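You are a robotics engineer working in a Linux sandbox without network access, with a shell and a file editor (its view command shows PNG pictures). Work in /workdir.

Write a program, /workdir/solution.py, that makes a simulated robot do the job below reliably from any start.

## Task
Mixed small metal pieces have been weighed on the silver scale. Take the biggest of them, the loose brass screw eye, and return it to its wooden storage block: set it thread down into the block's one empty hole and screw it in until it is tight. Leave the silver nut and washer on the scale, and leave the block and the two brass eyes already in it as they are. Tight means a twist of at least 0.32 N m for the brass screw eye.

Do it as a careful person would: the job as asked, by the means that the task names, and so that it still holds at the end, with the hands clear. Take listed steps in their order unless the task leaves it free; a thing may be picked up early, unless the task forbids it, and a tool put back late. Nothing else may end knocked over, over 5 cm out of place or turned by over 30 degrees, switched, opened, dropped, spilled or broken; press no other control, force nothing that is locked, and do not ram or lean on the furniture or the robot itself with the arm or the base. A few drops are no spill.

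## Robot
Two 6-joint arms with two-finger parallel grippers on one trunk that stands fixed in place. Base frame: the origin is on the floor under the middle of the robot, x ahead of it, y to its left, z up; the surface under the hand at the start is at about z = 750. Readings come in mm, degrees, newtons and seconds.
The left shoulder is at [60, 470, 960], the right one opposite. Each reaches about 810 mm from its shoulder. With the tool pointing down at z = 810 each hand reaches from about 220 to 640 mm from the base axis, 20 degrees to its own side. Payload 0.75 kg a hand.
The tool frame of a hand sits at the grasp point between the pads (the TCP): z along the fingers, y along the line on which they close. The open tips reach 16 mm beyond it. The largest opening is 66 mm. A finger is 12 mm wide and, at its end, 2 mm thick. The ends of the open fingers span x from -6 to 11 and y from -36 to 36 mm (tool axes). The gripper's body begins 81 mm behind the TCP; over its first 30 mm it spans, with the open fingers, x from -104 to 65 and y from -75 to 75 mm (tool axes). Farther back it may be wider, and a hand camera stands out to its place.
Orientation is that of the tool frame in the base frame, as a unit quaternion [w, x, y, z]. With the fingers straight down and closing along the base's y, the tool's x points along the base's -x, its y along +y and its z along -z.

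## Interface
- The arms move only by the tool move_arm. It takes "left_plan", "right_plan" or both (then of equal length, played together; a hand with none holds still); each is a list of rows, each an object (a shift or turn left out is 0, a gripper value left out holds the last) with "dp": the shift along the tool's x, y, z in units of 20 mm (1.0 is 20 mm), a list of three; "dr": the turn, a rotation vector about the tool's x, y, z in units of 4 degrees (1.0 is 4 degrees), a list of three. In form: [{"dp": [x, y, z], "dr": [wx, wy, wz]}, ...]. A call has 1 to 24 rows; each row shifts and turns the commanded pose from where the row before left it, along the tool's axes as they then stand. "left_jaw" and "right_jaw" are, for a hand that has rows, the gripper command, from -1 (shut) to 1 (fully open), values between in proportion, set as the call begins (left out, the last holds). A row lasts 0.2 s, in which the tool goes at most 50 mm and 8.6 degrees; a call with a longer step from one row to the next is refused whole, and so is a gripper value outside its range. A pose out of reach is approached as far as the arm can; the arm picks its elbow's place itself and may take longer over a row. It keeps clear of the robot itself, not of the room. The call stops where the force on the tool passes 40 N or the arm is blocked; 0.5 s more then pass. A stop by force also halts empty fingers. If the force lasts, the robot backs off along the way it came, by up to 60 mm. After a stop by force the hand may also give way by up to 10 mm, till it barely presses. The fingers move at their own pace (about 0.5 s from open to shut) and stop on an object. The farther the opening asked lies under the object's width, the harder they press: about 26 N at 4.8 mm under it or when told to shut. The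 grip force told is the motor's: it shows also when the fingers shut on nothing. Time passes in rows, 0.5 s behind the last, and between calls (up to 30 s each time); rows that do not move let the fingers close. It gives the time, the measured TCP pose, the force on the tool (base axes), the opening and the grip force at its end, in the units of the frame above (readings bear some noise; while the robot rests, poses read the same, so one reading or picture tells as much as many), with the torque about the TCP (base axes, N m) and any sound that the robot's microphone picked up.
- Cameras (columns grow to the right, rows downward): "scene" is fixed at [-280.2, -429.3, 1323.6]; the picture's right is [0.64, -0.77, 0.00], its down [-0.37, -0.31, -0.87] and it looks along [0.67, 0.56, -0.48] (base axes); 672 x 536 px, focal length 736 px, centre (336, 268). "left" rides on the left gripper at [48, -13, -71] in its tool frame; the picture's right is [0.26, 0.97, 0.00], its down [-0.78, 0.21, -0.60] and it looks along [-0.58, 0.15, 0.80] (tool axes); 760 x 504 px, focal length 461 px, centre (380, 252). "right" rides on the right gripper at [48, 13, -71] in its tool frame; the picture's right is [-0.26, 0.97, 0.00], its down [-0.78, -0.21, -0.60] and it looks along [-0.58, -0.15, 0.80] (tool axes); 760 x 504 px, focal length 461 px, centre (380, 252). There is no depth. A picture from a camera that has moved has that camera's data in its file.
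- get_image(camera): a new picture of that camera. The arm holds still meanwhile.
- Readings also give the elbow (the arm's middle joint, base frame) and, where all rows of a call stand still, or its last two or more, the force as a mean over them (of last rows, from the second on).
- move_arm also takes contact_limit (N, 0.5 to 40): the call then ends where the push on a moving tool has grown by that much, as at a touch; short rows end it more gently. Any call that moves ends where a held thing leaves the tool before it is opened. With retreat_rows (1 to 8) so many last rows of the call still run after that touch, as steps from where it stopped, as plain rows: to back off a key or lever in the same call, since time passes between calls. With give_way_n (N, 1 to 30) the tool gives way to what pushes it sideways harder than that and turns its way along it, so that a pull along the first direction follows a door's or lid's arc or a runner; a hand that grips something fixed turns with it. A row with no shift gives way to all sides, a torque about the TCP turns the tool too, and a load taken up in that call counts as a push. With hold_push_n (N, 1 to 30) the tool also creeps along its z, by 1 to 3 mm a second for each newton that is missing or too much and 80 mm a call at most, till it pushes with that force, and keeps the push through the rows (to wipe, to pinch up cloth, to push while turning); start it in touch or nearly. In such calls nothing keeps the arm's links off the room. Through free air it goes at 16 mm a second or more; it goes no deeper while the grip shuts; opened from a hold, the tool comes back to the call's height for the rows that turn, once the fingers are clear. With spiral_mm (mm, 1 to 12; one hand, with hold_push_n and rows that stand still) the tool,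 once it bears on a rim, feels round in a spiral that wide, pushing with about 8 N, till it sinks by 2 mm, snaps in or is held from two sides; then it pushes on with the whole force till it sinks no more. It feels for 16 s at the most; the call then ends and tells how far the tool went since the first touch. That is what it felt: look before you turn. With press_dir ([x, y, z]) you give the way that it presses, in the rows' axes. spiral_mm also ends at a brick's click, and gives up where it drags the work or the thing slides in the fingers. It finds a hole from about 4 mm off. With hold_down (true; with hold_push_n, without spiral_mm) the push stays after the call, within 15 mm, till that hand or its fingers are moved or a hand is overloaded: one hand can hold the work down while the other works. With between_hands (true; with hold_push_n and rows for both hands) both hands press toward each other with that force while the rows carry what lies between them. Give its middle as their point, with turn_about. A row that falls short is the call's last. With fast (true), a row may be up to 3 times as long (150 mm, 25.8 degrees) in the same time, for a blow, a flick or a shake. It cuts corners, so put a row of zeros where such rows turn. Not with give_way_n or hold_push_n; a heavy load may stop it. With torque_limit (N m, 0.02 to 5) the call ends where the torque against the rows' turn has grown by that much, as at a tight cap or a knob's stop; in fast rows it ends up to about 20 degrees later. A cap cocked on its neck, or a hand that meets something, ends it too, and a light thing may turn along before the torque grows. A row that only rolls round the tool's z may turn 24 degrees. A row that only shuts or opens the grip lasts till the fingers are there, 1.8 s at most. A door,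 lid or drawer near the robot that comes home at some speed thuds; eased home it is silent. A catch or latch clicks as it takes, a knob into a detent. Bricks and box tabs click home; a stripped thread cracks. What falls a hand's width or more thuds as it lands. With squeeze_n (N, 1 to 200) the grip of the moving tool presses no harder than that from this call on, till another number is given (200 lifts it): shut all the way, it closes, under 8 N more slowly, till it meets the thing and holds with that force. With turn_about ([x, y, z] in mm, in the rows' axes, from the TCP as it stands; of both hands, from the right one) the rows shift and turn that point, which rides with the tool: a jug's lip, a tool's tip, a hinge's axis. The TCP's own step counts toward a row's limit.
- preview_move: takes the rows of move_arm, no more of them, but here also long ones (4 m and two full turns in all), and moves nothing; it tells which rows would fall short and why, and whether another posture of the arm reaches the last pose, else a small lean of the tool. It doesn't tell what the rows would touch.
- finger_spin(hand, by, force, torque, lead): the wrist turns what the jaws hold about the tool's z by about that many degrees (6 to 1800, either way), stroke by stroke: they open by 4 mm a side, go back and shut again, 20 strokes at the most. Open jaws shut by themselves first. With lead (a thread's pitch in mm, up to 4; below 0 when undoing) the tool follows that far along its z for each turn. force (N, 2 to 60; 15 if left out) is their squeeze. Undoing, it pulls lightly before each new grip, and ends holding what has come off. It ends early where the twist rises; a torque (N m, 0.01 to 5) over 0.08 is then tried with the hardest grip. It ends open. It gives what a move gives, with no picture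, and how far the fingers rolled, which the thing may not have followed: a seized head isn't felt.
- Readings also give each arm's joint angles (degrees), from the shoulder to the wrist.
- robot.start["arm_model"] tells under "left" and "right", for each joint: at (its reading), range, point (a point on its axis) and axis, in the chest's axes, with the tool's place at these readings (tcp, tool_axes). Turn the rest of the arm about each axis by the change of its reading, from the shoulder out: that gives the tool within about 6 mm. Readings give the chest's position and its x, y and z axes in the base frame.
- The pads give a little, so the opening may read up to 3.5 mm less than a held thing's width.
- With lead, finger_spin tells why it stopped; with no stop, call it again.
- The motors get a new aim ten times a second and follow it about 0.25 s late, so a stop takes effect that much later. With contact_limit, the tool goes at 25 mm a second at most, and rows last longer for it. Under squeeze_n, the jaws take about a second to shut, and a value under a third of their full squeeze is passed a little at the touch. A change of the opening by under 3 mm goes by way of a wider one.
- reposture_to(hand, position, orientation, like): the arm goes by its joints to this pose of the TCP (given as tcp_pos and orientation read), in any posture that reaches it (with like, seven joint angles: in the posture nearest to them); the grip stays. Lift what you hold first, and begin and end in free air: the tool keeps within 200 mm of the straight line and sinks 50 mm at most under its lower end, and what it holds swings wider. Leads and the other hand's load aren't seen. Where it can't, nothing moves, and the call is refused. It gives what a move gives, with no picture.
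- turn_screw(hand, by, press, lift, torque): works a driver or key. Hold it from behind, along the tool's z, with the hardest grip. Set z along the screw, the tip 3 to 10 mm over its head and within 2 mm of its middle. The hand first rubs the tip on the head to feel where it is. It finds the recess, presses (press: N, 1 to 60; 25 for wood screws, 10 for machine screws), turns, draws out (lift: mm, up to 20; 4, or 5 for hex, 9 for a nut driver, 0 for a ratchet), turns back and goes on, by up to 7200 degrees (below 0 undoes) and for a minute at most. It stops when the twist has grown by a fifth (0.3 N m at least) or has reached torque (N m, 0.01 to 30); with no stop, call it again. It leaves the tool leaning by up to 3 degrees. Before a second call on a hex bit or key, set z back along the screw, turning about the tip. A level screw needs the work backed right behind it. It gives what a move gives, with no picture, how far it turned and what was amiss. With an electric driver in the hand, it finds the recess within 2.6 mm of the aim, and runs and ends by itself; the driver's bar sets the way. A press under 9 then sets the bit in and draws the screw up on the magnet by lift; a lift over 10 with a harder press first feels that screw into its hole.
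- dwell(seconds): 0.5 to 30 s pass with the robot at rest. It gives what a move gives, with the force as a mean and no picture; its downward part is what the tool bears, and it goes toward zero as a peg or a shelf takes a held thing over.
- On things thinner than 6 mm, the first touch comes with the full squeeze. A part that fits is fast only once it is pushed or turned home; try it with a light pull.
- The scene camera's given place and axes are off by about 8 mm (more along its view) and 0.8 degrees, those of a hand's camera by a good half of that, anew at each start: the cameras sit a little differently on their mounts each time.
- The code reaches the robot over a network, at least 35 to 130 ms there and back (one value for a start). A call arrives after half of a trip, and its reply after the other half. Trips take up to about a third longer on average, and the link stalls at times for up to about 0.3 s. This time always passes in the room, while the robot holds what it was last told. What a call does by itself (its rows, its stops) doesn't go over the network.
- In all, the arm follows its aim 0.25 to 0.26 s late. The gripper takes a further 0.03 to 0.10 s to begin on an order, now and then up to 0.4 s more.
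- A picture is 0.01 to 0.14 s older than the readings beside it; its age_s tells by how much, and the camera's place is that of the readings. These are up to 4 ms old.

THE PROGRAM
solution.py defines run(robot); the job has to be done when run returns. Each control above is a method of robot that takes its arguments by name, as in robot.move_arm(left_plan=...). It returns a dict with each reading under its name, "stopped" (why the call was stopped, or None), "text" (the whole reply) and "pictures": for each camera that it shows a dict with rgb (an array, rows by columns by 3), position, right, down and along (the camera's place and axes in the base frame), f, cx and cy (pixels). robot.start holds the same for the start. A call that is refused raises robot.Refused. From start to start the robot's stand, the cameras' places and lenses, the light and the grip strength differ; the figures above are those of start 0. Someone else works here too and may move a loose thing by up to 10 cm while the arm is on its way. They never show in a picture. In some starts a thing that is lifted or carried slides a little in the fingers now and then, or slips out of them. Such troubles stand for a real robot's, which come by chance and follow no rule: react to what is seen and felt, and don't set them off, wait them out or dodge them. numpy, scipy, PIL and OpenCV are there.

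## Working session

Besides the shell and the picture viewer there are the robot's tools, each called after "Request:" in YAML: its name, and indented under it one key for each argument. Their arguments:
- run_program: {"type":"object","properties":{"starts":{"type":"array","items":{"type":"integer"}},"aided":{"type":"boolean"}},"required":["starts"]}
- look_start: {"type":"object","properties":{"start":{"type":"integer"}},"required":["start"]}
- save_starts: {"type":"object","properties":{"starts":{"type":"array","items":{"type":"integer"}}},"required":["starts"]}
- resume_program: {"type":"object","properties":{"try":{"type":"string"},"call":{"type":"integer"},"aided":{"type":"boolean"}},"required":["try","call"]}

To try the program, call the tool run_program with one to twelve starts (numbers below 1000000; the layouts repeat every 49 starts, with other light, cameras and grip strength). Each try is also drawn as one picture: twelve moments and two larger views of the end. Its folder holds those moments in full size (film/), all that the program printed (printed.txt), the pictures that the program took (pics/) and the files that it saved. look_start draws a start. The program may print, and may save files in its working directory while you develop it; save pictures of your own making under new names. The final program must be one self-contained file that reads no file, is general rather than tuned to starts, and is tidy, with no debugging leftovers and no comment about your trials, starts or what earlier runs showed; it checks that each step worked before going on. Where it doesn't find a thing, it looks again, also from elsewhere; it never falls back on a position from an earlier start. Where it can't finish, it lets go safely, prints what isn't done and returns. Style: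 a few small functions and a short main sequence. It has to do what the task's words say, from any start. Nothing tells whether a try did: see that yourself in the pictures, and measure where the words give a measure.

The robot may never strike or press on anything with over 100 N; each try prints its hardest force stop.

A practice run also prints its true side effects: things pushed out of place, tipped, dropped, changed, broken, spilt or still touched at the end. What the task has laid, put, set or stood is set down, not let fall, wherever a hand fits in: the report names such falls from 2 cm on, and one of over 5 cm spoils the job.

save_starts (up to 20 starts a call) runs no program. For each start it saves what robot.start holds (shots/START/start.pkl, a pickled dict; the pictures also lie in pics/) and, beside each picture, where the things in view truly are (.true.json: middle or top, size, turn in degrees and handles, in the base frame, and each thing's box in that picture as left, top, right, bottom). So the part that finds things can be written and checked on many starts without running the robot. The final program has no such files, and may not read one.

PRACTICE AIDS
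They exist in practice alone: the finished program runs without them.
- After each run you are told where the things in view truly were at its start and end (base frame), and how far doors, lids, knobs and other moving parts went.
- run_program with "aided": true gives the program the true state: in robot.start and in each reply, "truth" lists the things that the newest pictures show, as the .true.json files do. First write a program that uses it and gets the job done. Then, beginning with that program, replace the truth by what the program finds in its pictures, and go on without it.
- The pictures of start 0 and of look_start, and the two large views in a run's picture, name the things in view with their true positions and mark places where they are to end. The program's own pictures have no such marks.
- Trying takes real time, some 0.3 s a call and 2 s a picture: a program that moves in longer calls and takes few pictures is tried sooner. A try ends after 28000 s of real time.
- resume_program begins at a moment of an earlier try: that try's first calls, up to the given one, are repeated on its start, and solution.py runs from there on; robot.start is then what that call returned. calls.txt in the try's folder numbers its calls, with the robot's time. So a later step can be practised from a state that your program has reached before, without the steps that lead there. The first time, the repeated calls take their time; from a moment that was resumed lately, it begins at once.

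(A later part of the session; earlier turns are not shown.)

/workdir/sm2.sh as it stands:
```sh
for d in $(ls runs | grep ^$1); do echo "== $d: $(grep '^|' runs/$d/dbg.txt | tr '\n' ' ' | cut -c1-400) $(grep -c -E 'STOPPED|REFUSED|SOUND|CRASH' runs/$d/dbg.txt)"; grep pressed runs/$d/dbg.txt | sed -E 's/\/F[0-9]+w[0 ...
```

Request:
run_program:
  starts: [112,113,114,115,116,117,118,119,120,121,122,123]

```text
start 112: the program ran to its end; ended at 597 s after 319 calls; force stops 0; side effects: none; picture: runs/039_start112/film.png
truly, at the start (base frame, mm): test block middle [310.0, -180.0, 772.0], turned -90.0 degrees; brass screw eye middle [330.0, 141.0, 771.0], turned -95.0 degrees; parts scale middle [330.0, 160.0, 759.0], turned -90.0 degrees; parts scale tare button middle [244.0, 105.0, 769.0], slid to -0.0 (shut 0.0, open 2.0); nut middle [390.0, 200.0, 772.0], turned -90.0 degrees; washer middle [290.0, 215.0, 769.0], turned -90.0 degrees; brass screw eye middle [310.0, -180.0, 804.0], turned -90.0 degrees; brass screw eye middle [310.0, -240.0, 804.0], turned -90.0 degrees; spring clamp middle [647.0, -9.0, 796.0], turned 60.0 degrees; clamp lever middle [662.0, -17.0, 796.0], turned to -0.0 degrees (shut 0.0, open 27.0); clamp tray middle [512.0, 360.0, 766.0], turned -90.0 degrees; screw eye middle [646.0, -116.0, 793.0], turned -74.0 degrees; foam pad middle [685.0, -42.0, 770.0]; screw eye middle [725.0, -6.0, 793.0], turned -109.0 degrees
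truly, at the end (base frame, mm): test block middle [308.0, -177.0, 772.0], turned -92.0 degrees; brass screw eye middle [307.0, -237.0, 804.0], turned -92.0 degrees; brass screw eye middle [308.0, -177.0, 804.0], turned -92.0 degrees; washer middle [290.0, 215.0, 769.0], turned -90.0 degrees; nut middle [390.0, 200.0, 772.0], turned -90.0 degrees; brass screw eye middle [310.0, -117.0, 804.0], turned 24.0 degrees; parts scale middle [330.0, 160.0, 759.0], turned -90.0 degrees; clamp tray middle [512.0, 360.0, 766.0], turned -90.0 degrees; parts scale tare button middle [244.0, 105.0, 769.0], slid to -0.0 (shut 0.0, open 2.0); eye tray middle [512.0, 515.0, 766.0], turned -90.0 degrees; screw eye middle [646.0, -116.0, 793.0], turned -74.0 degrees; capture button middle [525.0, -620.0, 784.0], slid to -0.0 (shut 0.0, open 2.0); clamp lever middle [709.0, -132.0, 796.0], turned to -0.0 degrees (shut 0.0, open 27.0)
truly, parts that move: parts scale tare button slides from 0 (shut) to 2 (open) mm: -0 at the start, -0 to -0 on the way, -0 at the end; clamp lever turns from 0 (shut) to 27 (open) degrees: -0 at the start, -0 to -0 on the way, -0 at the end; clamp lever turns from 0 (shut) to 27 (open) degrees: -0 at the start, -0 to -0 on the way, -0 at the end; clamp lever turns from 0 (shut) to 27 (open) degrees: -0 at the start, -0 to -0 on the way, -0 at the end; capture button slides from 0 (shut) to 2 (open) mm: -0 at the start, -0 to -0 on the way, -0 at the end

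start 113: the program ran to its end; ended at 615 s after 340 calls; force stops 0; side effects: none; picture: runs/039_start113/film.png
truly, at the start (base frame, mm): test block middle [310.0, -130.0, 772.0], turned -90.0 degrees; brass screw eye middle [310.0, -190.0, 804.0], turned -90.0 degrees; brass screw eye middle [310.0, -130.0, 804.0], turned -90.0 degrees; brass screw eye middle [330.0, 191.0, 771.0], turned -95.0 degrees; parts scale tare button middle [244.0, 155.0, 769.0], slid to -0.0 (shut 0.0, open 2.0); parts scale middle [330.0, 210.0, 759.0], turned -90.0 degrees; nut middle [390.0, 250.0, 772.0], turned -90.0 degrees; washer middle [290.0, 265.0, 769.0], turned -90.0 degrees; screw eye middle [646.0, -66.0, 793.0], turned -74.0 degrees; clamp lever middle [709.0, -82.0, 796.0], turned to -0.0 degrees (shut 0.0, open 27.0); spring clamp middle [708.0, -66.0, 796.0], turned 1.0 degrees; spring clamp middle [647.0, 41.0, 796.0], turned 60.0 degrees; clamp lever middle [662.0, 33.0, 796.0], turned to -0.0 degrees (shut 0.0, open 27.0); foam pad middle [685.0, 8.0, 770.0]; clamp tray middle [512.0, 410.0, 766.0], turned -90.0 degrees
truly, at the end (base frame, mm): test block middle [312.0, -112.0, 772.0], turned -97.0 degrees; brass screw eye middle [305.0, -171.0, 804.0], turned -97.0 degrees; washer middle [290.0, 265.0, 769.0], turned -90.0 degrees; nut middle [390.0, 250.0, 772.0], turned -90.0 degrees; parts scale middle [330.0, 210.0, 759.0], turned -90.0 degrees; brass screw eye middle [312.0, -112.0, 804.0], turned -97.0 degrees; parts scale tare button middle [244.0, 155.0, 769.0], slid to -0.0 (shut 0.0, open 2.0); brass screw eye middle [319.0, -52.0, 804.0], turned 16.0 degrees; clamp tray middle [512.0, 410.0, 766.0], turned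 -90.0 degrees; capture button middle [525.0, -570.0, 784.0], slid to -0.0 (shut 0.0, open 2.0); eye tray middle [512.0, 565.0, 766.0], turned -90.0 degrees; screw eye middle [646.0, -66.0, 793.0], turned -74.0 degrees; spring clamp middle [647.0, 41.0, 796.0], turned 60.0 degrees
truly, parts that move: parts scale tare button slides from 0 (shut) to 2 (open) mm: -0 at the start, -0 to -0 on the way, -0 at the end; clamp lever turns from 0 (shut) to 27 (open) degrees: -0 at the start, -0 to -0 on the way, -0 at the end; clamp lever turns from 0 (shut) to 27 (open) degrees: -0 at the start, -0 to -0 on the way, -0 at the end; clamp lever turns from 0 (shut) to 27 (open) degrees: -0 at the start, -0 to -0 on the way, -0 at the end; capture button slides from 0 (shut) to 2 (open) mm: -0 at the start, -0 to -0 on the way, -0 at the end

start 114: the program ran to its end; ended at 594 s after 324 calls; force stops 0; side effects: none; picture: runs/039_start114/film.png
truly, at the start (base frame, mm): test block middle [310.0, -230.0, 772.0], turned -90.0 degrees; parts scale tare button middle [244.0, 55.0, 769.0], slid to -0.0 (shut 0.0, open 2.0); brass screw eye middle [330.0, 91.0, 771.0], turned -95.0 degrees; brass screw eye middle [310.0, -290.0, 804.0], turned -90.0 degrees; brass screw eye middle [310.0, -230.0, 804.0], turned -90.0 degrees; parts scale middle [330.0, 110.0, 759.0], turned -90.0 degrees; washer middle [290.0, 165.0, 769.0], turned -90.0 degrees; nut middle [390.0, 150.0, 772.0], turned -90.0 degrees; spring clamp middle [647.0, -60.0, 796.0], turned 60.0 degrees; clamp lever middle [662.0, -67.0, 796.0], turned to -0.0 degrees (shut 0.0, open 27.0)
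truly, at the end (base frame, mm): test block middle [309.0, -228.0, 772.0], turned -90.0 degrees; brass screw eye middle [309.0, -288.0, 804.0], turned -90.0 degrees; brass screw eye middle [309.0, -228.0, 804.0], turned -90.0 degrees; brass screw eye middle [310.0, -168.0, 804.0], turned 26.0 degrees; washer middle [290.0, 165.0, 769.0], turned -90.0 degrees; nut middle [390.0, 150.0, 772.0], turned -90.0 degrees; parts scale middle [330.0, 110.0, 759.0], turned -90.0 degrees; parts scale tare button middle [244.0, 55.0, 769.0], slid to -0.0 (shut 0.0, open 2.0); screw eye middle [646.0, -167.0, 793.0], turned -75.0 degrees; clamp lever middle [709.0, -182.0, 796.0], turned to -0.0 degrees (shut 0.0, open 27.0); spring clamp middle [708.0, -166.0, 796.0], turned 1.0 degrees
truly, parts that move: parts scale tare button slides from 0 (shut) to 2 (open) mm: -0 at the start, -0 to -0 on the way, -0 at the end; clamp lever turns from 0 (shut) to 27 (open) degrees: -0 at the start, -0 to -0 on the way, -0 at the end; clamp lever turns from 0 (shut) to 27 (open) degrees: -0 at the start, -0 to -0 on the way, -0 at the end; clamp lever turns from 0 (shut) to 27 (open) degrees: -0 at the start, -0 to -0 on the way, -0 at the end

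start 115: the program ran to its end; ended at 641 s after 364 calls; force stops 0; side effects: none; picture: runs/039_start115/film.png
truly, at the start (base frame, mm): test block middle [310.0, -180.0, 772.0], turned -90.0 degrees; brass screw eye middle [330.0, 141.0, 771.0], turned -95.0 degrees; parts scale middle [330.0, 160.0, 759.0], turned -90.0 degrees; parts scale tare button middle [244.0, 105.0, 769.0], slid to -0.0 (shut 0.0, open 2.0); nut middle [390.0, 200.0, 772.0], turned -90.0 degrees; washer middle [290.0, 215.0, 769.0], turned -90.0 degrees; brass screw eye middle [310.0, -240.0, 804.0], turned -90.0 degrees; brass screw eye middle [310.0, -180.0, 804.0], turned -90.0 degrees; spring clamp middle [647.0, -10.0, 796.0], turned 60.0 degrees; clamp lever middle [662.0, -17.0, 796.0], turned to -0.0 degrees (shut 0.0, open 27.0); clamp tray middle [512.0, 360.0, 766.0], turned -90.0 degrees; screw eye middle [646.0, -117.0, 793.0], turned -75.0 degrees; foam pad middle [685.0, -42.0, 770.0]; screw eye middle [725.0, -7.0, 793.0], turned -109.0 degrees
truly, at the end (base frame, mm): test block middle [309.0, -186.0, 772.0], turned -91.0 degrees; brass screw eye middle [307.0, -246.0, 804.0], turned -91.0 degrees; brass screw eye middle [309.0, -186.0, 804.0], turned -91.0 degrees; washer middle [290.0, 215.0, 769.0], turned -90.0 degrees; nut middle [390.0, 200.0, 772.0], turned -90.0 degrees; brass screw eye middle [310.0, -126.0, 804.0], turned 16.0 degrees; parts scale middle [330.0, 160.0, 759.0], turned -90.0 degrees; clamp tray middle [512.0, 360.0, 766.0], turned -90.0 degrees; parts scale tare button middle [244.0, 105.0, 769.0], slid to -0.0 (shut 0.0, open 2.0); eye tray middle [512.0, 515.0, 766.0], turned -90.0 degrees; screw eye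 middle [646.0, -117.0, 793.0], turned -75.0 degrees
truly, parts that move: parts scale tare button slides from 0 (shut) to 2 (open) mm: -0 at the start, -0 to -0 on the way, -0 at the end; clamp lever turns from 0 (shut) to 27 (open) degrees: -0 at the start, -0 to -0 on the way, -0 at the end; clamp lever turns from 0 (shut) to 27 (open) degrees: -0 at the start, -0 to -0 on the way, -0 at the end; capture button slides from 0 (shut) to 2 (open) mm: -0 at the start, -0 to -0 on the way, -0 at the end; clamp lever turns from 0 (shut) to 27 (open) degrees: -0 at the start, -0 to -0 on the way, -0 at the end

start 116: the program ran to its end; ended at 575 s after 310 calls; force stops 0; side effects: none; picture: runs/039_start116/film.png
truly, at the start (base frame, mm): test block middle [310.0, -130.0, 772.0], turned -90.0 degrees; brass screw eye middle [330.0, 191.0, 771.0], turned -95.0 degrees; parts scale tare button middle [244.0, 155.0, 769.0], slid to -0.0 (shut 0.0, open 2.0); brass screw eye middle [310.0, -190.0, 804.0], turned -90.0 degrees; parts scale middle [330.0, 210.0, 759.0], turned -90.0 degrees; nut middle [390.0, 250.0, 772.0], turned -90.0 degrees; brass screw eye middle [310.0, -130.0, 804.0], turned -90.0 degrees; washer middle [290.0, 265.0, 769.0], turned -90.0 degrees; spring clamp middle [647.0, 40.0, 796.0], turned 60.0 degrees; clamp lever middle [662.0, 33.0, 796.0], turned to -0.0 degrees (shut 0.0, open 27.0); screw eye middle [646.0, -67.0, 793.0], turned -75.0 degrees; capture button middle [525.0, -570.0, 784.0], slid to -0.0 (shut 0.0, open 2.0); foam pad middle [685.0, 8.0, 770.0]; clamp lever middle [709.0, -82.0, 796.0], turned to -0.0 degrees (shut 0.0, open 27.0); peg stand middle [743.0, -304.0, 792.0], turned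 -76.0 degrees; spring clamp middle [708.0, -66.0, 796.0], turned 1.0 degrees
truly, at the end (base frame, mm): test block middle [301.0, -127.0, 772.0], turned -99.0 degrees; brass screw eye middle [291.0, -186.0, 804.0], turned -99.0 degrees; washer middle [290.0, 265.0, 769.0], turned -90.0 degrees; nut middle [390.0, 250.0, 772.0], turned -90.0 degrees; parts scale middle [330.0, 210.0, 759.0], turned -90.0 degrees; brass screw eye middle [301.0, -127.0, 804.0], turned -99.0 degrees; parts scale tare button middle [244.0, 155.0, 769.0], slid to -0.0 (shut 0.0, open 2.0); brass screw eye middle [310.0, -68.0, 804.0], turned 15.0 degrees; clamp tray middle [512.0, 410.0, 766.0], turned -90.0 degrees; eye tray middle [512.0, 565.0, 766.0], turned -90.0 degrees; screw eye middle [646.0, -67.0, 793.0], turned -75.0 degrees; spring clamp middle [647.0, 40.0, 796.0], turned 60.0 degrees
truly, parts that move: parts scale tare button slides from 0 (shut) to 2 (open) mm: -0 at the start, -0 to -0 on the way, -0 at the end; clamp lever turns from 0 (shut) to 27 (open) degrees: -0 at the start, -0 to -0 on the way, -0 at the end; capture button slides from 0 (shut) to 2 (open) mm: -0 at the start, -0 to -0 on the way, -0 at the end; clamp lever turns from 0 (shut) to 27 (open) degrees: -0 at the start, -0 to -0 on the way, -0 at the end; clamp lever turns from 0 (shut) to 27 (open) degrees: -0 at the start, -0 to -0 on the way, -0 at the end

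start 117: the program ran to its end; ended at 583 s after 314 calls; force stops 0; side effects: none; picture: runs/039_start117/film.png
truly, at the start (base frame, mm): test block middle [310.0, -230.0, 772.0], turned -90.0 degrees; parts scale tare button middle [244.0, 55.0, 769.0], slid to -0.0 (shut 0.0, open 2.0); brass screw eye middle [330.0, 91.0, 771.0], turned -95.0 degrees; parts scale middle [330.0, 110.0, 759.0], turned -90.0 degrees; washer middle [290.0, 165.0, 769.0], turned -90.0 degrees; nut middle [390.0, 150.0, 772.0], turned -90.0 degrees; brass screw eye middle [310.0, -230.0, 804.0], turned -90.0 degrees; brass screw eye middle [310.0, -290.0, 804.0], turned -90.0 degrees; spring clamp middle [647.0, -59.0, 796.0], turned 60.0 degrees; clamp lever middle [662.0, -67.0, 796.0], turned to -0.0 degrees (shut 0.0, open 27.0); screw eye middle [646.0, -166.0, 793.0], turned -74.0 degrees; clamp tray middle [512.0, 310.0, 766.0], turned -90.0 degrees
truly, at the end (base frame, mm): test block middle [306.0, -230.0, 772.0], turned -91.0 degrees; brass screw eye middle [305.0, -290.0, 804.0], turned -91.0 degrees; brass screw eye middle [306.0, -230.0, 804.0], turned -91.0 degrees; brass screw eye middle [307.0, -170.0, 804.0], turned 24.0 degrees; washer middle [290.0, 165.0, 769.0], turned -90.0 degrees; nut middle [390.0, 150.0, 772.0], turned -90.0 degrees; parts scale middle [330.0, 110.0, 759.0], turned -90.0 degrees; clamp tray middle [512.0, 310.0, 766.0], turned -90.0 degrees; parts scale tare button middle [244.0, 55.0, 769.0], slid to -0.0 (shut 0.0, open 2.0); screw eye middle [646.0, -166.0, 793.0], turned -74.0 degrees; clamp lever middle [709.0, -182.0, 796.0], turned to -0.0 degrees (shut 0.0, open 27.0); spring clamp middle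 [708.0, -166.0, 796.0], turned 1.0 degrees
truly, parts that move: parts scale tare button slides from 0 (shut) to 2 (open) mm: -0 at the start, -0 to -0 on the way, -0 at the end; clamp lever turns from 0 (shut) to 27 (open) degrees: -0 at the start, -0 to -0 on the way, -0 at the end; clamp lever turns from 0 (shut) to 27 (open) degrees: -0 at the start, -0 to -0 on the way, -0 at the end; clamp lever turns from 0 (shut) to 27 (open) degrees: -0 at the start, -0 to -0 on the way, -0 at the end

start 118: the program ran to its end; ended at 574 s after 318 calls; force stops 0; side effects: none; picture: runs/039_start118/film.png
truly, at the start (base frame, mm): test block middle [310.0, -180.0, 772.0], turned -90.0 degrees; brass screw eye middle [310.0, -240.0, 804.0], turned -90.0 degrees; brass screw eye middle [310.0, -180.0, 804.0], turned -90.0 degrees; brass screw eye middle [330.0, 141.0, 771.0], turned -95.0 degrees; parts scale tare button middle [244.0, 105.0, 769.0], slid to -0.0 (shut 0.0, open 2.0); parts scale middle [330.0, 160.0, 759.0], turned -90.0 degrees; nut middle [390.0, 200.0, 772.0], turned -90.0 degrees; washer middle [290.0, 215.0, 769.0], turned -90.0 degrees; spring clamp middle [647.0, -10.0, 796.0], turned 60.0 degrees; clamp lever middle [662.0, -17.0, 796.0], turned to -0.0 degrees (shut 0.0, open 27.0); screw eye middle [646.0, -117.0, 793.0], turned -75.0 degrees; foam pad middle [685.0, -42.0, 770.0]; clamp tray middle [512.0, 360.0, 766.0], turned -90.0 degrees
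truly, at the end (base frame, mm): test block middle [304.0, -178.0, 772.0], turned -93.0 degrees; brass screw eye middle [301.0, -238.0, 804.0], turned -93.0 degrees; brass screw eye middle [304.0, -178.0, 804.0], turned -93.0 degrees; washer middle [290.0, 215.0, 769.0], turned -90.0 degrees; nut middle [390.0, 200.0, 772.0], turned -90.0 degrees; brass screw eye middle [308.0, -118.0, 804.0], turned 21.0 degrees; parts scale middle [330.0, 160.0, 759.0], turned -90.0 degrees; clamp tray middle [512.0, 360.0, 766.0], turned -90.0 degrees; parts scale tare button middle [244.0, 105.0, 769.0], slid to -0.0 (shut 0.0, open 2.0); eye tray middle [512.0, 515.0, 766.0], turned -90.0 degrees; screw eye middle [646.0, -117.0, 793.0], turned -75.0 degrees
truly, parts that move: parts scale tare button slides from 0 (shut) to 2 (open) mm: -0 at the start, -0 to -0 on the way, -0 at the end; clamp lever turns from 0 (shut) to 27 (open) degrees: -0 at the start, -0 to -0 on the way, -0 at the end; clamp lever turns from 0 (shut) to 27 (open) degrees: -0 at the start, -0 to -0 on the way, -0 at the end; capture button slides from 0 (shut) to 2 (open) mm: -0 at the start, -0 to -0 on the way, -0 at the end; clamp lever turns from 0 (shut) to 27 (open) degrees: -0 at the start, -0 to -0 on the way, -0 at the end

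start 119: the program ran to its end; ended at 649 s after 365 calls; force stops 0; side effects: none; picture: runs/039_start119/film.png
truly, at the start (base frame, mm): test block middle [310.0, -130.0, 772.0], turned -90.0 degrees; brass screw eye middle [310.0, -130.0, 804.0], turned -90.0 degrees; brass screw eye middle [310.0, -190.0, 804.0], turned -90.0 degrees; parts scale tare button middle [244.0, 155.0, 769.0], slid to -0.0 (shut 0.0, open 2.0); brass screw eye middle [330.0, 191.0, 771.0], turned -95.0 degrees; parts scale middle [330.0, 210.0, 759.0], turned -90.0 degrees; washer middle [290.0, 265.0, 769.0], turned -90.0 degrees; nut middle [390.0, 250.0, 772.0], turned -90.0 degrees; screw eye middle [646.0, -66.0, 793.0], turned -74.0 degrees; spring clamp middle [647.0, 41.0, 796.0], turned 60.0 degrees
truly, at the end (base frame, mm): test block middle [311.0, -97.0, 772.0], turned -99.0 degrees; brass screw eye middle [301.0, -157.0, 804.0], turned -99.0 degrees; washer middle [290.0, 265.0, 769.0], turned -90.0 degrees; nut middle [390.0, 250.0, 772.0], turned -90.0 degrees; parts scale middle [330.0, 210.0, 759.0], turned -90.0 degrees; brass screw eye middle [311.0, -97.0, 804.0], turned -99.0 degrees; parts scale tare button middle [244.0, 155.0, 769.0], slid to -0.0 (shut 0.0, open 2.0); brass screw eye middle [320.0, -38.0, 804.0], turned 15.0 degrees; capture button middle [525.0, -570.0, 784.0], slid to -0.0 (shut 0.0, open 2.0)
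truly, parts that move: parts scale tare button slides from 0 (shut) to 2 (open) mm: -0 at the start, -0 to -0 on the way, -0 at the end; clamp lever turns from 0 (shut) to 27 (open) degrees: -0 at the start, -0 to -0 on the way, -0 at the end; clamp lever turns from 0 (shut) to 27 (open) degrees: -0 at the start, -0 to -0 on the way, -0 at the end; clamp lever turns from 0 (shut) to 27 (open) degrees: -0 at the start, -0 to -0 on the way, -0 at the end; capture button slides from 0 (shut) to 2 (open) mm: -0 at the start, -0 to -0 on the way, -0 at the end

start 120: the program ran to its end; ended at 591 s after 322 calls; force stops 0; side effects: none; picture: runs/039_start120/film.png
truly, at the start (base frame, mm): test block middle [310.0, -230.0, 772.0], turned -90.0 degrees; brass screw eye middle [330.0, 91.0, 771.0], turned -95.0 degrees; brass screw eye middle [310.0, -290.0, 804.0], turned -90.0 degrees; parts scale middle [330.0, 110.0, 759.0], turned -90.0 degrees; parts scale tare button middle [244.0, 55.0, 769.0], slid to -0.0 (shut 0.0, open 2.0); nut middle [390.0, 150.0, 772.0], turned -90.0 degrees; brass screw eye middle [310.0, -230.0, 804.0], turned -90.0 degrees; washer middle [290.0, 165.0, 769.0], turned -90.0 degrees; spring clamp middle [647.0, -60.0, 796.0], turned 60.0 degrees; clamp lever middle [662.0, -67.0, 796.0], turned to -0.0 degrees (shut 0.0, open 27.0); screw eye middle [646.0, -167.0, 793.0], turned -75.0 degrees; clamp tray middle [512.0, 310.0, 766.0], turned -90.0 degrees; foam pad middle [685.0, -92.0, 770.0]; screw eye middle [725.0, -57.0, 793.0], turned -109.0 degrees; clamp lever middle [709.0, -182.0, 796.0], turned to -0.0 degrees (shut 0.0, open 27.0)
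truly, at the end (base frame, mm): test block middle [310.0, -222.0, 772.0], turned -94.0 degrees; brass screw eye middle [306.0, -282.0, 804.0], turned -94.0 degrees; brass screw eye middle [310.0, -222.0, 804.0], turned -94.0 degrees; brass screw eye middle [314.0, -162.0, 804.0], turned 20.0 degrees; washer middle [290.0, 165.0, 769.0], turned -90.0 degrees; nut middle [390.0, 150.0, 772.0], turned -90.0 degrees; clamp tray middle [512.0, 310.0, 766.0], turned -90.0 degrees; parts scale middle [330.0, 110.0, 759.0], turned -90.0 degrees; parts scale tare button middle [244.0, 55.0, 769.0], slid to -0.0 (shut 0.0, open 2.0); eye tray middle [512.0, 465.0, 766.0], turned -90.0 degrees; screw eye middle [646.0, -167.0, 793.0], turned -75.0 degrees; spring clamp middle [647.0, -60.0, 796.0], turned 60.0 degrees; clamp lever middle [709.0, -182.0, 796.0], turned to -0.0 degrees (shut 0.0, open 27.0); spring clamp middle [708.0, -166.0, 796.0], turned 1.0 degrees; clamp lever middle [662.0, -67.0, 796.0], turned to -0.0 degrees (shut 0.0, open 27.0)
truly, parts that move: parts scale tare button slides from 0 (shut) to 2 (open) mm: -0 at the start, -0 to -0 on the way, -0 at the end; clamp lever turns from 0 (shut) to 27 (open) degrees: -0 at the start, -0 to -0 on the way, -0 at the end; clamp lever turns from 0 (shut) to 27 (open) degrees: -0 at the start, -0 to -0 on the way, -0 at the end; clamp lever turns from 0 (shut) to 27 (open) degrees: -0 at the start, -0 to -0 on the way, -0 at the end

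start 121: the program ran to its end; ended at 578 s after 306 calls; force stops 0; side effects: none; picture: runs/039_start121/film.png
truly, at the start (base frame, mm): test block middle [310.0, -180.0, 772.0], turned -90.0 degrees; brass screw eye middle [310.0, -240.0, 804.0], turned -90.0 degrees; brass screw eye middle [310.0, -180.0, 804.0], turned -90.0 degrees; brass screw eye middle [330.0, 141.0, 771.0], turned -95.0 degrees; parts scale middle [330.0, 160.0, 759.0], turned -90.0 degrees; parts scale tare button middle [244.0, 105.0, 769.0], slid to -0.0 (shut 0.0, open 2.0); nut middle [390.0, 200.0, 772.0], turned -90.0 degrees; washer middle [290.0, 215.0, 769.0], turned -90.0 degrees; spring clamp middle [647.0, -10.0, 796.0], turned 60.0 degrees; clamp lever middle [662.0, -17.0, 796.0], turned to -0.0 degrees (shut 0.0, open 27.0); screw eye middle [646.0, -117.0, 793.0], turned -75.0 degrees; clamp tray middle [512.0, 360.0, 766.0], turned -90.0 degrees; foam pad middle [685.0, -42.0, 770.0]; clamp lever middle [709.0, -132.0, 796.0], turned to -0.0 degrees (shut 0.0, open 27.0); screw eye middle [725.0, -7.0, 793.0], turned -109.0 degrees; spring clamp middle [708.0, -116.0, 796.0], turned 1.0 degrees
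truly, at the end (base frame, mm): test block middle [307.0, -178.0, 772.0], turned -91.0 degrees; brass screw eye middle [306.0, -238.0, 804.0], turned -91.0 degrees; brass screw eye middle [307.0, -178.0, 804.0], turned -91.0 degrees; washer middle [290.0, 215.0, 769.0], turned -90.0 degrees; nut middle [390.0, 200.0, 772.0], turned -90.0 degrees; brass screw eye middle [309.0, -118.0, 804.0], turned 23.0 degrees; parts scale middle [330.0, 160.0, 759.0], turned -90.0 degrees; clamp tray middle [512.0, 360.0, 766.0], turned -90.0 degrees; parts scale tare button middle [244.0, 105.0, 769.0], slid to -0.0 (shut 0.0, open 2.0); eye tray middle [512.0, 515.0, 766.0], turned -90.0 degrees; screw eye middle [646.0, -117.0, 793.0], turned -75.0 degrees; clamp lever middle [709.0, -132.0, 796.0], turned to -0.0 degrees (shut 0.0, open 27.0)
truly, parts that move: parts scale tare button slides from 0 (shut) to 2 (open) mm: -0 at the start, -0 to -0 on the way, -0 at the end; clamp lever turns from 0 (shut) to 27 (open) degrees: -0 at the start, -0 to -0 on the way, -0 at the end; clamp lever turns from 0 (shut) to 27 (open) degrees: -0 at the start, -0 to -0 on the way, -0 at the end; clamp lever turns from 0 (shut) to 27 (open) degrees: -0 at the start, -0 to -0 on the way, -0 at the end; capture button slides from 0 (shut) to 2 (open) mm: -0 at the start, -0 to -0 on the way, -0 at the end

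start 122: the program ran to its end; ended at 681 s after 387 calls; force stops 0; side effects: none; picture: runs/039_start122/film.png
truly, at the start (base frame, mm): test block middle [310.0, -130.0, 772.0], turned -90.0 degrees; brass screw eye middle [330.0, 191.0, 771.0], turned -95.0 degrees; parts scale tare button middle [244.0, 155.0, 769.0], slid to -0.0 (shut 0.0, open 2.0); parts scale middle [330.0, 210.0, 759.0], turned -90.0 degrees; brass screw eye middle [310.0, -190.0, 804.0], turned -90.0 degrees; brass screw eye middle [310.0, -130.0, 804.0], turned -90.0 degrees; nut middle [390.0, 250.0, 772.0], turned -90.0 degrees; washer middle [290.0, 265.0, 769.0], turned -90.0 degrees; spring clamp middle [647.0, 40.0, 796.0], turned 60.0 degrees; clamp lever middle [662.0, 33.0, 796.0], turned to -0.0 degrees (shut 0.0, open 27.0); screw eye middle [646.0, -67.0, 793.0], turned -75.0 degrees; foam pad middle [685.0, 8.0, 770.0]; clamp tray middle [512.0, 410.0, 766.0], turned -90.0 degrees; screw eye middle [725.0, 43.0, 793.0], turned -109.0 degrees; spring clamp middle [708.0, -66.0, 796.0], turned 1.0 degrees
truly, at the end (base frame, mm): test block middle [305.0, -129.0, 772.0], turned -93.0 degrees; brass screw eye middle [302.0, -188.0, 804.0], turned -93.0 degrees; washer middle [290.0, 265.0, 769.0], turned -90.0 degrees; nut middle [390.0, 250.0, 772.0], turned -90.0 degrees; parts scale middle [330.0, 210.0, 759.0], turned -90.0 degrees; brass screw eye middle [305.0, -129.0, 804.0], turned -93.0 degrees; parts scale tare button middle [244.0, 155.0, 769.0], slid to -0.0 (shut 0.0, open 2.0); brass screw eye middle [309.0, -69.0, 804.0], turned 14.0 degrees; capture button middle [525.0, -570.0, 784.0], slid to -0.0 (shut 0.0, open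 2.0); screw eye middle [646.0, -67.0, 793.0], turned -75.0 degrees
truly, parts that move: parts scale tare button slides from 0 (shut) to 2 (open) mm: -0 at the start, -0 to -0 on the way, -0 at the end; clamp lever turns from 0 (shut) to 27 (open) degrees: -0 at the start, -0 to -0 on the way, -0 at the end; clamp lever turns from 0 (shut) to 27 (open) degrees: -0 at the start, -0 to -0 on the way, -0 at the end; clamp lever turns from 0 (shut) to 27 (open) degrees: -0 at the start, -0 to -0 on the way, -0 at the end; capture button slides from 0 (shut) to 2 (open) mm: -0 at the start, -0 to -0 on the way, -0 at the end

start 123: the program ran to its end; ended at 601 s after 338 calls; force stops 0; side effects: none; picture: runs/039_start123/film.png
truly, at the start (base frame, mm): test block middle [310.0, -230.0, 772.0], turned -90.0 degrees; parts scale tare button middle [244.0, 55.0, 769.0], slid to -0.0 (shut 0.0, open 2.0); brass screw eye middle [330.0, 91.0, 771.0], turned -95.0 degrees; brass screw eye middle [310.0, -290.0, 804.0], turned -90.0 degrees; parts scale middle [330.0, 110.0, 759.0], turned -90.0 degrees; brass screw eye middle [310.0, -230.0, 804.0], turned -90.0 degrees; washer middle [290.0, 165.0, 769.0], turned -90.0 degrees; nut middle [390.0, 150.0, 772.0], turned -90.0 degrees; spring clamp middle [647.0, -59.0, 796.0], turned 60.0 degrees; clamp lever middle [662.0, -67.0, 796.0], turned to -0.0 degrees (shut 0.0, open 27.0); screw eye middle [646.0, -166.0, 793.0], turned -74.0 degrees; clamp tray middle [512.0, 310.0, 766.0], turned -90.0 degrees
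truly, at the end (base frame, mm): test block middle [300.0, -230.0, 772.0], turned -105.0 degrees; brass screw eye middle [284.0, -288.0, 804.0], turned -105.0 degrees; brass screw eye middle [300.0, -230.0, 804.0], turned -105.0 degrees; brass screw eye middle [315.0, -172.0, 804.0], turned 7.0 degrees; washer middle [290.0, 165.0, 769.0], turned -90.0 degrees; nut middle [390.0, 150.0, 772.0], turned -90.0 degrees; clamp tray middle [512.0, 310.0, 766.0], turned -90.0 degrees; parts scale middle [330.0, 110.0, 759.0], turned -90.0 degrees; parts scale tare button middle [244.0, 55.0, 769.0], slid to -0.0 (shut 0.0, open 2.0); screw eye middle [646.0, -166.0, 793.0], turned -74.0 degrees; clamp lever middle [709.0, -182.0, 796.0], turned to -0.0 degrees (shut 0.0, open 27.0); spring clamp middle [708.0, -166.0, 796.0], turned 1.0 degrees
truly, parts that move: parts scale tare button slides from 0 (shut) to 2 (open) mm: -0 at the start, -0 to -0 on the way, -0 at the end; clamp lever turns from 0 (shut) to 27 (open) degrees: -0 at the start, -0 to -0 on the way, -0 at the end; clamp lever turns from 0 (shut) to 27 (open) degrees: -0 at the start, -0 to -0 on the way, -0 at the end; clamp lever turns from 0 (shut) to 27 (open) degrees: -0 at the start, -0 to -0 on the way, -0 at the end
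```

```bash
cd /workdir && sh sm2.sh 039 | cut -c1-260
```

```text
== 039_start112: | The eye is screwed in with about 0.50 N m.  0
  P25 F31 15 19 40 14 29 16 32 13 29 15 15 12 33 16 20 18 32 30 28 33 20 30 31 18 18 32 28 27 28 19 31 22 25 30 52 63 66 81 87
== 039_start113: | The eye is screwed in with about 0.55 N m.  0
  P18 F30 13 13 19 13 10 12 28 15 32 20 31 30 28 29 27 22 22 27 26 18 23 26 19 23 22 17 29 24 28 26 29 27 31 35 42 50
  P23 F31 44 61 67 72 75 100
== 039_start114: | The eye is screwed in with about 0.48 N m.  0
  P16 F36 15 13 13 19 14 17 11 11 8 11 13 10 29 16 17 17 20 14 15 17 17 15 23 12 27 11 15 22 17 20 16 15 23 38 49 57 70 77
== 039_start115: | The eye is screwed in with about 0.46 N m.  0
  P26 F27 7 6 22 39 33 24 34 29 31 29 27 41 39 27 29 30 34 26 31 30 32 30 35 41 39 37 44 34 38 41 40 38 42 46 46 57
  P23 F25 48 52 62 70 71 76 80 80 83 74 83
== 039_start116: | The eye is screwed in with about 0.52 N m.  0
  P28 F31 26 31 15 34 31 30 27 15 31 12 28 13 32 38 36 22 36 36 35 22 32 30 14 23 7 15 18 12 11 19 17 18 18 27 36 57 56 67 62 79 78 79
== 039_start117: | The eye is screwed in with about 0.49 N m.  0
  P27 F37 8 22 20 28 28 36 28 24 41 39 27 22 44 31 42 27 43 32 25 44 26 33 35 28 31 25 22 33 31 33 26 30 39 43 60 57 75 83 84
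== 039_start118: | The eye is screwed in with about 0.51 N m.  0
  P26 F28 11 35 34 33 34 31 30 35 34 29 31 30 32 41 41 38 39 39 34 40 44 40 39 38 33 35 37 35 31 35 33 23 40 47 59 65 70 80 87 92
== 039_start119: | The eye is screwed in with about 0.49 N m.  0
  P20 F31 19 29 31 25 25 24 22 27 26 30 30 23 27 25 32 23 26 26 24 25 37 26 24 24 27 24 25 32 19 24 23 24 20 26 29 32
  P14 F32 13 19 19 15 29 21 20 25 31 20 36 34 34 31 28 29 34 26 24 25 24 24 24 26 28 33 29 33 35 33 40 42 45 46 39 65 64 60 76 66 67 84 74
== 039_start120: | The eye is screwed in with about 0.53 N m.  0
  P28 F35 15 8 21 11 27 29 18 34 22 36 23 29 29 33 31 43 27 29 29 30 29 31 28 34 33 34 32 40 42 35 37 38 43 46 55 59 68 85 85 89
== 039_start121: | The eye is screwed in with about 0.53 N m.  0
  P28 F31 16 27 16 23 21 23 26 24 40 30 25 24 45 31 30 46 48 28 30 48 27 23 27 28 32 25 31 27 26 30 32 29 29 34 46 61 84 70 95
== 039_start122: | Attempt 1 broke off: the tip does not settle over the hole. | The eye is screwed in with about 0.44 N m.  0
  P25 F30 17 27 21 27 25 34 37 28 44 42 37 37 39 38 42 44 23 45 38 38 26 40 36 28 35 28 21 21 21 23 27 27 22 32 48 49
  P23 F29 46 63 64 69 68 68 61 77 95 67
== 039_start123: | The eye is screwed in with about 0.47 N m.  0
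  P25 F34 27 22 28 28 26 19 24 22 52 30 35 36 29 23 33 32 26 29 41 42 38 36 32 34 34 38 41 36 40 48 44 36 39 39 44 43 54
  P24 F28 40 49 55 65 73 69 64 88 98
```

```bash
cd /workdir && ls runs/039_start119 | head -20; f=$(find runs/039_start119 -name dbg.txt); grep -n -v pressed $f | sed -n '/start_thread/,$p' | cut -c1-200 | head -150
```

```text
calls.txt
dbg.txt
film
film.png
pics
printed.txt
solution.py
v1.pkl
v10.pkl
v11.pkl
v12.pkl
v13.pkl
v14.pkl
v15.pkl
v16.pkl
v17.pkl
v18.pkl
v19.pkl
v2.pkl
v20.pkl
31:>> start_thread
32:v11 r [298. -66. 899.] w 5.1 m 0.28 
33:    search_held_eye ([[298.5 -66.5 896.8] z[  6 -12 -99] x[ 25 -96  14]], 0.55)
34:    fit_block ([[309.4 -75.3 793.6] z[  0   0 100] x[   1 -100    0]], (46, 0, 24))
35:v12 r [301. -82. 880.] w 5.1 m 0.28 
36:    search_held_eye ([[300.5 -84.3 879.6] z[   2    1 -100] x[ 25 -97   0]], 0.56)
37:    fit_block ([[310.7 -73.5 794.8] z[  0   0 100] x[   1 -100    0]], (41, 0, 24))
38:      r T [310.2 -75.3 872.3] err [-0.1  0.3  0.4] [-0.   0.2  0.1] F [ -7. -12.   1.] tz 0.05 w 5.1 q6 -56
39:      r T [310.2 -74.9 870.5] err [0.6 0.5 2. ] [ 0.1 -0.1  0.1] F [-2. -4.  3.] tz 0.1 w 5.1 q6 -56
40:      r T [309.7 -74.8 868.6] err [1.1 0.1 1.2] [ 0.3 -0.2 -0.2] F [2. 3. 5.] tz 0.06 w 5.1 q6 -56
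41:      r T [309.2 -73.7 866.8] err [-0.1 -0.6  0.2] [ 0.  -0.   0.1] F [ -6. -11.   2.] tz 0.08 w 5.1 q6 -56
42:      r T [309.9 -72.1 864.9] err [ 0.6 -0.5  0.5] [ 0.  -0.   0.1] F [-10. -15.   1.] tz -0.01 w 5.1 q6 -56
43:      r T [309.5 -71.2 863.1] err [ 1.1 -1.3  2.2] [ 0.  -0.   0.1] F [ 0. -5.  6.] tz 0.07 w 5.1 q6 -56
44:      r T [311.9 -72.8 862. ] err [ 0.1 -0.6  0.3] [-0.1 -0.3  0.3] F [ -6. -12.   1.] tz -0.03 w 5.1 q6 45
45:      r T [311.9 -72.8 864.4] err [ 0.1 -0.4 -1.9] [-0.1 -0.3  0.3] F [ 3.  4. -7.] tz -0.02 w 5.1 q6 45
46:v13 r [312. -73. 862.] w 5.1 m 0.28 
47:    fit_block ([[311.7 -73.4 792.1] z[ -1   0 100] x[   0 -100    0]], (39, 150, 9))
48:      r T [314.9 -67.8 870.4] err [-1.3 -1.2 -3.5] [-0.1  0.2  0.2] F [ -9. -15.  -4.] tz -0.01 w 5.1 q6 45
49:v14 r [314. -69. 867.] w 5.1 m 0.28 
50:    fit_block ([[312.7 -67.7 796.6] z[  0  -1 100] x[  -2 -100   -1]], (42, 148, 10))
51:      r T [311.9 -72.8 864.4] err [ 0.1  0.  -1.7] [-0.2  0.1 -0.2] F [10. 16. -5.] tz 0.0 w 5.1 q6 45
52:      r T [311.4 -74.6 863.6] err [-0.5  0.1 -1.5] [ 0.1 -0.   0.1] F [ -9. -13.   0.] tz 0.13 w 5.1 q6 136
53:v15 r [302. -77. 885.] w 46.1 m 0.28 
54:    fit_block ([[311.2 -72.7 793.4] z[  0   0 100] x[  -1 -100    0]], (39, 245, 7))
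55:    ring ([[312.  -72.9 859.1] z[  -1   -1 -100] x[-26  97   0]], 0.95)
56:    inspect 67.24
57:    start_thread (67.24, 0)
58:      shut r 5.4 [310.1 -72.5 860.3] [-4.4 -8.4  1.5]
59:      r T [311.  -73.1 858.9] err [ 0.   0.4 -0.2] [ 0.2 -0.   0.2] F [4. 6. 1.] tz 0.05 w 5.4 q6 130
60:v16 r [303. -76. 882.] w 45.3 m 0.28 
61:    fit_block ([[310.1 -70.8 793.3] z[  0   0 100] x[  -2 -100    0]], (41, 230, 5))
62:    ring ([[310.4 -70.8 857.6] z[  -1    0 -100] x[-27  96   0]], 0.97)
63:    inspect 65.54
64:      shut r 5.2 [309.7 -70.3 859.6] [ 2.8  4.  -1. ]
65:      r T [310.4 -72.1 857.1] err [ 1.  -0.5  0.5] [ 0.2 -0.4 -0. ] F [4. 5. 1.] tz 0.07 w 5.2 q6 130
66:v17 r [300. -74. 881.] w 45.9 m 0.28 
67:    fit_block ([[310.9 -71.4 793.1] z[  0   0 100] x[  -3 -100    0]], (62, 210, 0))
68:    ring ([[311.5 -71.5 855.5] z[   0    0 -100] x[-26  96   0]], 0.94)
69:    inspect 63.84
70:      shut r 5.3 [310.2 -72.1 855.9] [4.4 4.5 6.4]
71:      r T [310.8 -72.4 855.2] err [-0.1  0.1 -1.1] [ 0.  -0.   0.1] F [ 4.  4. -0.] tz 0.05 w 5.3 q6 130
72:v18 r [300. -74. 878.] w 45.8 m 0.28 
73:    fit_block ([[310.  -71.8 793.3] z[  0   0 100] x[  -3 -100    0]], (60, 199, 0))
74:    ring ([[310.6 -71.7 854.2] z[   0    0 -100] x[-27  96   0]], 0.93)
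75:    inspect 62.14
76:      shut r 5.3 [309.7 -71.3 854.9] [-3.3 -3.9  5.1]
77:      r T [310.4 -72.6 853.8] err [0.  0.5 0.3] [0.  0.1 0.1] F [ 0.  2. -1.] tz 0.09 w 5.3 q6 130
78:v19 r [299. -75. 877.] w 45.5 m 0.28 
79:    fit_block ([[309.6 -70.9 793.3] z[  0   0 100] x[  -3 -100    0]], (68, 197, 0))
80:    ring ([[310.3 -71.  852.3] z[  -1    0 -100] x[-26  97   0]], 0.94)
81:    inspect 60.44
82:      shut r 5.1 [309.8 -70.8 853.5] [4.2 7.9 0.6]
83:      r T [310.2 -72.2 852. ] err [ 0.4 -0.2 -0.2] [ 0.  -0.2  0.2] F [3. 6. 3.] tz 0.06 w 5.1 q6 130
84:v20 r [300. -75. 874.] w 45.5 m 0.28 
85:    fit_block ([[309.6 -71.7 793.2] z[  0   0 100] x[  -3 -100    0]], (70, 182, 0))
86:    ring ([[310.1 -71.6 850.7] z[  -1    0 -100] x[-27  96   0]], 0.94)
87:    inspect 58.74
88:      shut r 5.2 [309.6 -71.3 851.7] [ 7.7 12.6  0.3]
89:      r T [310.2 -72.6 850.2] err [-0.4 -0.2 -0.1] [-0.  -0.1 -0.2] F [ 0. -1.  1.] tz 0.04 w 5.2 q6 131
90:v21 r [299. -74. 873.] w 45.4 m 0.28 
91:    fit_block ([[309.2 -71.8 793.3] z[  0   0 100] x[  -3 -100    0]], (69, 183, 0))
92:    ring ([[309.9 -71.9 848.8] z[  -1    0 -100] x[-26  97   0]], 0.95)
93:    inspect 56.98
94:      shut r 5.2 [309.3 -72.3 849.8] [4.6 9.3 0. ]
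95:      r T [310.  -72.7 848.6] err [-0.5  0.4 -0.6] [0.1 0.2 0.2] F [3. 4. 8.] tz 0.1 w 5.2 q6 130
96:v22 r [297. -76. 871.] w 46.3 m 0.28 
97:    fit_block ([[308.4 -72.  793.5] z[  0   0 100] x[  -3 -100    0]], (91, 177, 0))
98:    ring ([[309.  -72.  847.5] z[  -1    0 -100] x[-27  96   0]], 0.95)
99:    inspect 55.28
100:      shut r 5.0 [308.2 -72.2 847.6] [10.7 16.6  0.5]
101:      r T [309.6 -72.7 847.1] err [-0.8 -0.5 -1.1] [0.  0.1 0.1] F [-2. -2.  9.] tz 0.11 w 5.0 q6 130
102:v23 r [299. -77. 868.] w 46.2 m 0.28 
103:    fit_block ([[307.8 -72.4 793.2] z[  0   0 100] x[  -3 -100    0]], (68, 172, 0))
104:    ring ([[308.5 -72.5 845.4] z[  -1    0 -100] x[-26  97   0]], 0.96)
105:    inspect 53.58
106:      shut r 5.3 [307.8 -72.5 846.3] [ 4.   7.1 -0.4]
107:      r T [309.3 -73.  845. ] err [-0.8  0.4 -0.6] [0.  0.1 0.2] F [ 1.  2. 12.] tz 0.04 w 5.3 q6 130
108:v24 r [296. -76. 866.] w 45.0 m 0.28 
109:    fit_block ([[307.4 -72.  793.3] z[  0   0 100] x[  -3 -100    0]], (89, 174, 0))
110:    ring ([[308.  -72.  843.8] z[   0    0 -100] x[-27  96   0]], 0.94)
111:    inspect 51.88
112:      shut r 5.1 [306.8 -74.1 842.1] [ 6.1 10.7 -0.4]
113:      r T [309.1 -72.7 843.5] err [-0.4  1.6 -3.3] [0.2 0.2 0.4] F [2. 4. 9.] tz 0.05 w 5.1 q6 130
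114:v25 r [299. -76. 865.] w 45.6 m 0.28 
115:    fit_block ([[308.2 -72.6 793.3] z[  0   0 100] x[  -3 -100    0]], (69, 152, 0))
116:    ring ([[309.  -72.6 842.1] z[  -1    0 -100] x[-26  97   0]], 0.95)
117:    inspect 50.18
118:      shut r 5.5 [308.4 -72.5 840.9] [ 7.  11.6 -0.7]
119:      r T [309.5 -73.  841.8] err [ 0.3  0.9 -2.8] [ 0.1  0.2 -0. ] F [-2. -4.  8.] tz 0.06 w 5.5 q6 130
120:v26 r [300. -75. 865.] w 45.4 m 0.28 
121:    fit_block ([[308.8 -71.3 793.6] z[  0   0 100] x[  -4 -100    0]], (65, 141, 0))
122:    ring ([[309.5 -71.2 840.9] z[   0    0 -100] x[-26  96   0]], 0.95)
123:    inspect 48.48
124:      shut r 5.1 [309.9 -70.3 840.5] [ 4.1  4.9 -1.5]
125:      r T [309.8 -72.4 840.4] err [ 1.2  0.2 -2. ] [ 0. -0. -0.] F [-3. -3. 11.] tz 0.12 w 5.1 q6 130
126:v27 r [299. -73. 862.] w 45.1 m 0.28 
127:    fit_block ([[310.  -70.6 793.4] z[  0   0 100] x[  -4 -100    0]], (81, 141, 0))
128:    ring ([[310.7 -70.6 838.7] z[  -1   -1 -100] x[-26  97   0]], 0.94)
129:    inspect 46.78
130:      shut r 5.4 [310.6 -70.5 836.5] [ 9.3 15.   0.5]
131:      r T [310.3 -72.  838.5] err [ 1.1  0.6 -3.8] [ 0.3 -0.2 -0.4] F [5. 9. 5.] tz 0.03 w 5.4 q6 131
132:v28 r [300. -74. 858.] w 45.3 m 0.28 
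133:    fit_block ([[310.4 -70.3 793.1] z[  0   0 100] x[  -5 -100    0]], (78, 137, 0))
134:    ring ([[311.  -70.3 837. ] z[   0    0 -100] x[-26  96   0]], 0.94)
135:    inspect 45.08
136:      shut r 5.1 [311.5 -69.  836.4] [6.  7.7 0.3]
137:      r T [310.6 -71.9 836.5] err [ 2.   2.6 -1.4] [ 0.9 -0.6  0.2] F [ 6.  8. -0.] tz 0.0 w 5.1 q6 130
138:v29 r [301. -72. 857.] w 45.5 m 0.28 
139:    fit_block ([[312.1 -68.  793.2] z[  0   0 100] x[  -5 -100    0]], (74, 137, 0))
140:    ring ([[312.9 -68.  835.1] z[   0   -1 -100] x[-27  96   0]], 0.94)
141:    inspect 43.35
142:      shut r 5.3 [312.7 -65.  836.4] [-3.6 -4.8 -0.9]
143:      r T [311.4 -70.5 834.9] err [ 3.   2.1 -1. ] [ 1.1 -0.7  0.2] F [ 8. 13. -0.] tz 0.07 w 5.3 q6 130
144:v30 r [303. -71. 854.] w 45.2 m 0.28 
145:    fit_block ([[313.1 -64.3 793.1] z[  0   0 100] x[  -6 -100    0]], (72, 125, 0))
146:    ring ([[313.7 -64.2 833.5] z[   0    0 -100] x[-27  96   0]], 0.93)
147:    inspect 41.65
148:      shut r 5.5 [315.3 -61.2 832.5] [ 5.1  7.9 -0.7]
149:      r T [311.9 -66.8 833.1] err [ 3.1  4.2 -2.1] [ 1.  -1.   0.2] F [ 6.  8. -0.] tz 0.04 w 5.5 q6 130
150:v31 r [306. -64. 854.] w 45.2 m 0.28 
151:    fit_block ([[313.9 -59.3 793.2] z[  0   0 100] x[  -7 -100    0]], (48, 129, 0))
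152:    ring ([[314.6 -59.2 831.8] z[   0   -1 -100] x[-26  96  -1]], 0.94)
153:    inspect 39.95
154:      shut r 5.2 [316.9 -53.8 833.4] [3.7 5.9 0.3]
155:      r T [312.3 -61.8 831.5] err [ 4.6  4.8 -0.1] [ 1.3 -1.2  0.3] F [4. 4. 1.] tz 0.1 w 5.2 q6 130
156:v32 r [307. -59. 851.] w 45.2 m 0.28 
157:    fit_block ([[314.5 -54.1 797.7] z[  0   0 100] x[-10 -99   0]], (38, 34, 5))
158:    ring ([[315.9 -51.8 830.6] z[   0    0 -100] x[-27  96   0]], 0.93)
159:    inspect 34.41
160:      shut r 5.1 [317.  -50.7 811.6] [ 6.5  9.3 -0.8]
162:      r T [314.5 -54.1 815.7] err [ 2.5  1.9 -4.5] [ 0.7 -0.5  0.1] F [ 0. -0. -0.] tz 0.04 w 5.1 q6 131
163:    tighten 0
164:v33 r [306. -54. 851.] w 45.9 m 0.28 
165:    fit_block ([[315.8 -49.6 793.4] z[  0   0 100] x[  -9 -100    0]], (61, 132, 0))
166:    ring ([[316.7 -49.6 828.3] z[   0    0 -100] x[-43  90   0]], 0.93)
167:    inspect 35.00
168:      shut r 5.3 [317.6 -46.7 811.5] [ 5.4  9.8 -0.3]
170:      r T [315.8 -49.6 811.4] err [ 4.4  0.6 -0.2] [ 0.8 -0.7  0.1] F [ -4. -12.  -1.] tz 0.15 w 5.6 q6 144
171:    tighten 0.49
172:v34 r [301. -65. 943.] w 66.0 m 0.28 
173:    search_block ([[315.8 -49.6 793.4] z[  0   0 100] x[-14 -99   0]], 0.82)
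174:    fit_block ([[317.9 -41.9 792.8] z[  0   0 100] x[-14 -99   0]], (147, 265, 12))
175:v35 r [301. -65. 943.] w 66.0 m 0.28 
176:    ring ([[317.1 -41.7 827.5] z[  -1    0 -100] x[ 27 -96   0]], 0.99)
177:    survey (33.76, -0.73)
178:| The eye is screwed in with about 0.49 N m.
179:>> regroup
```

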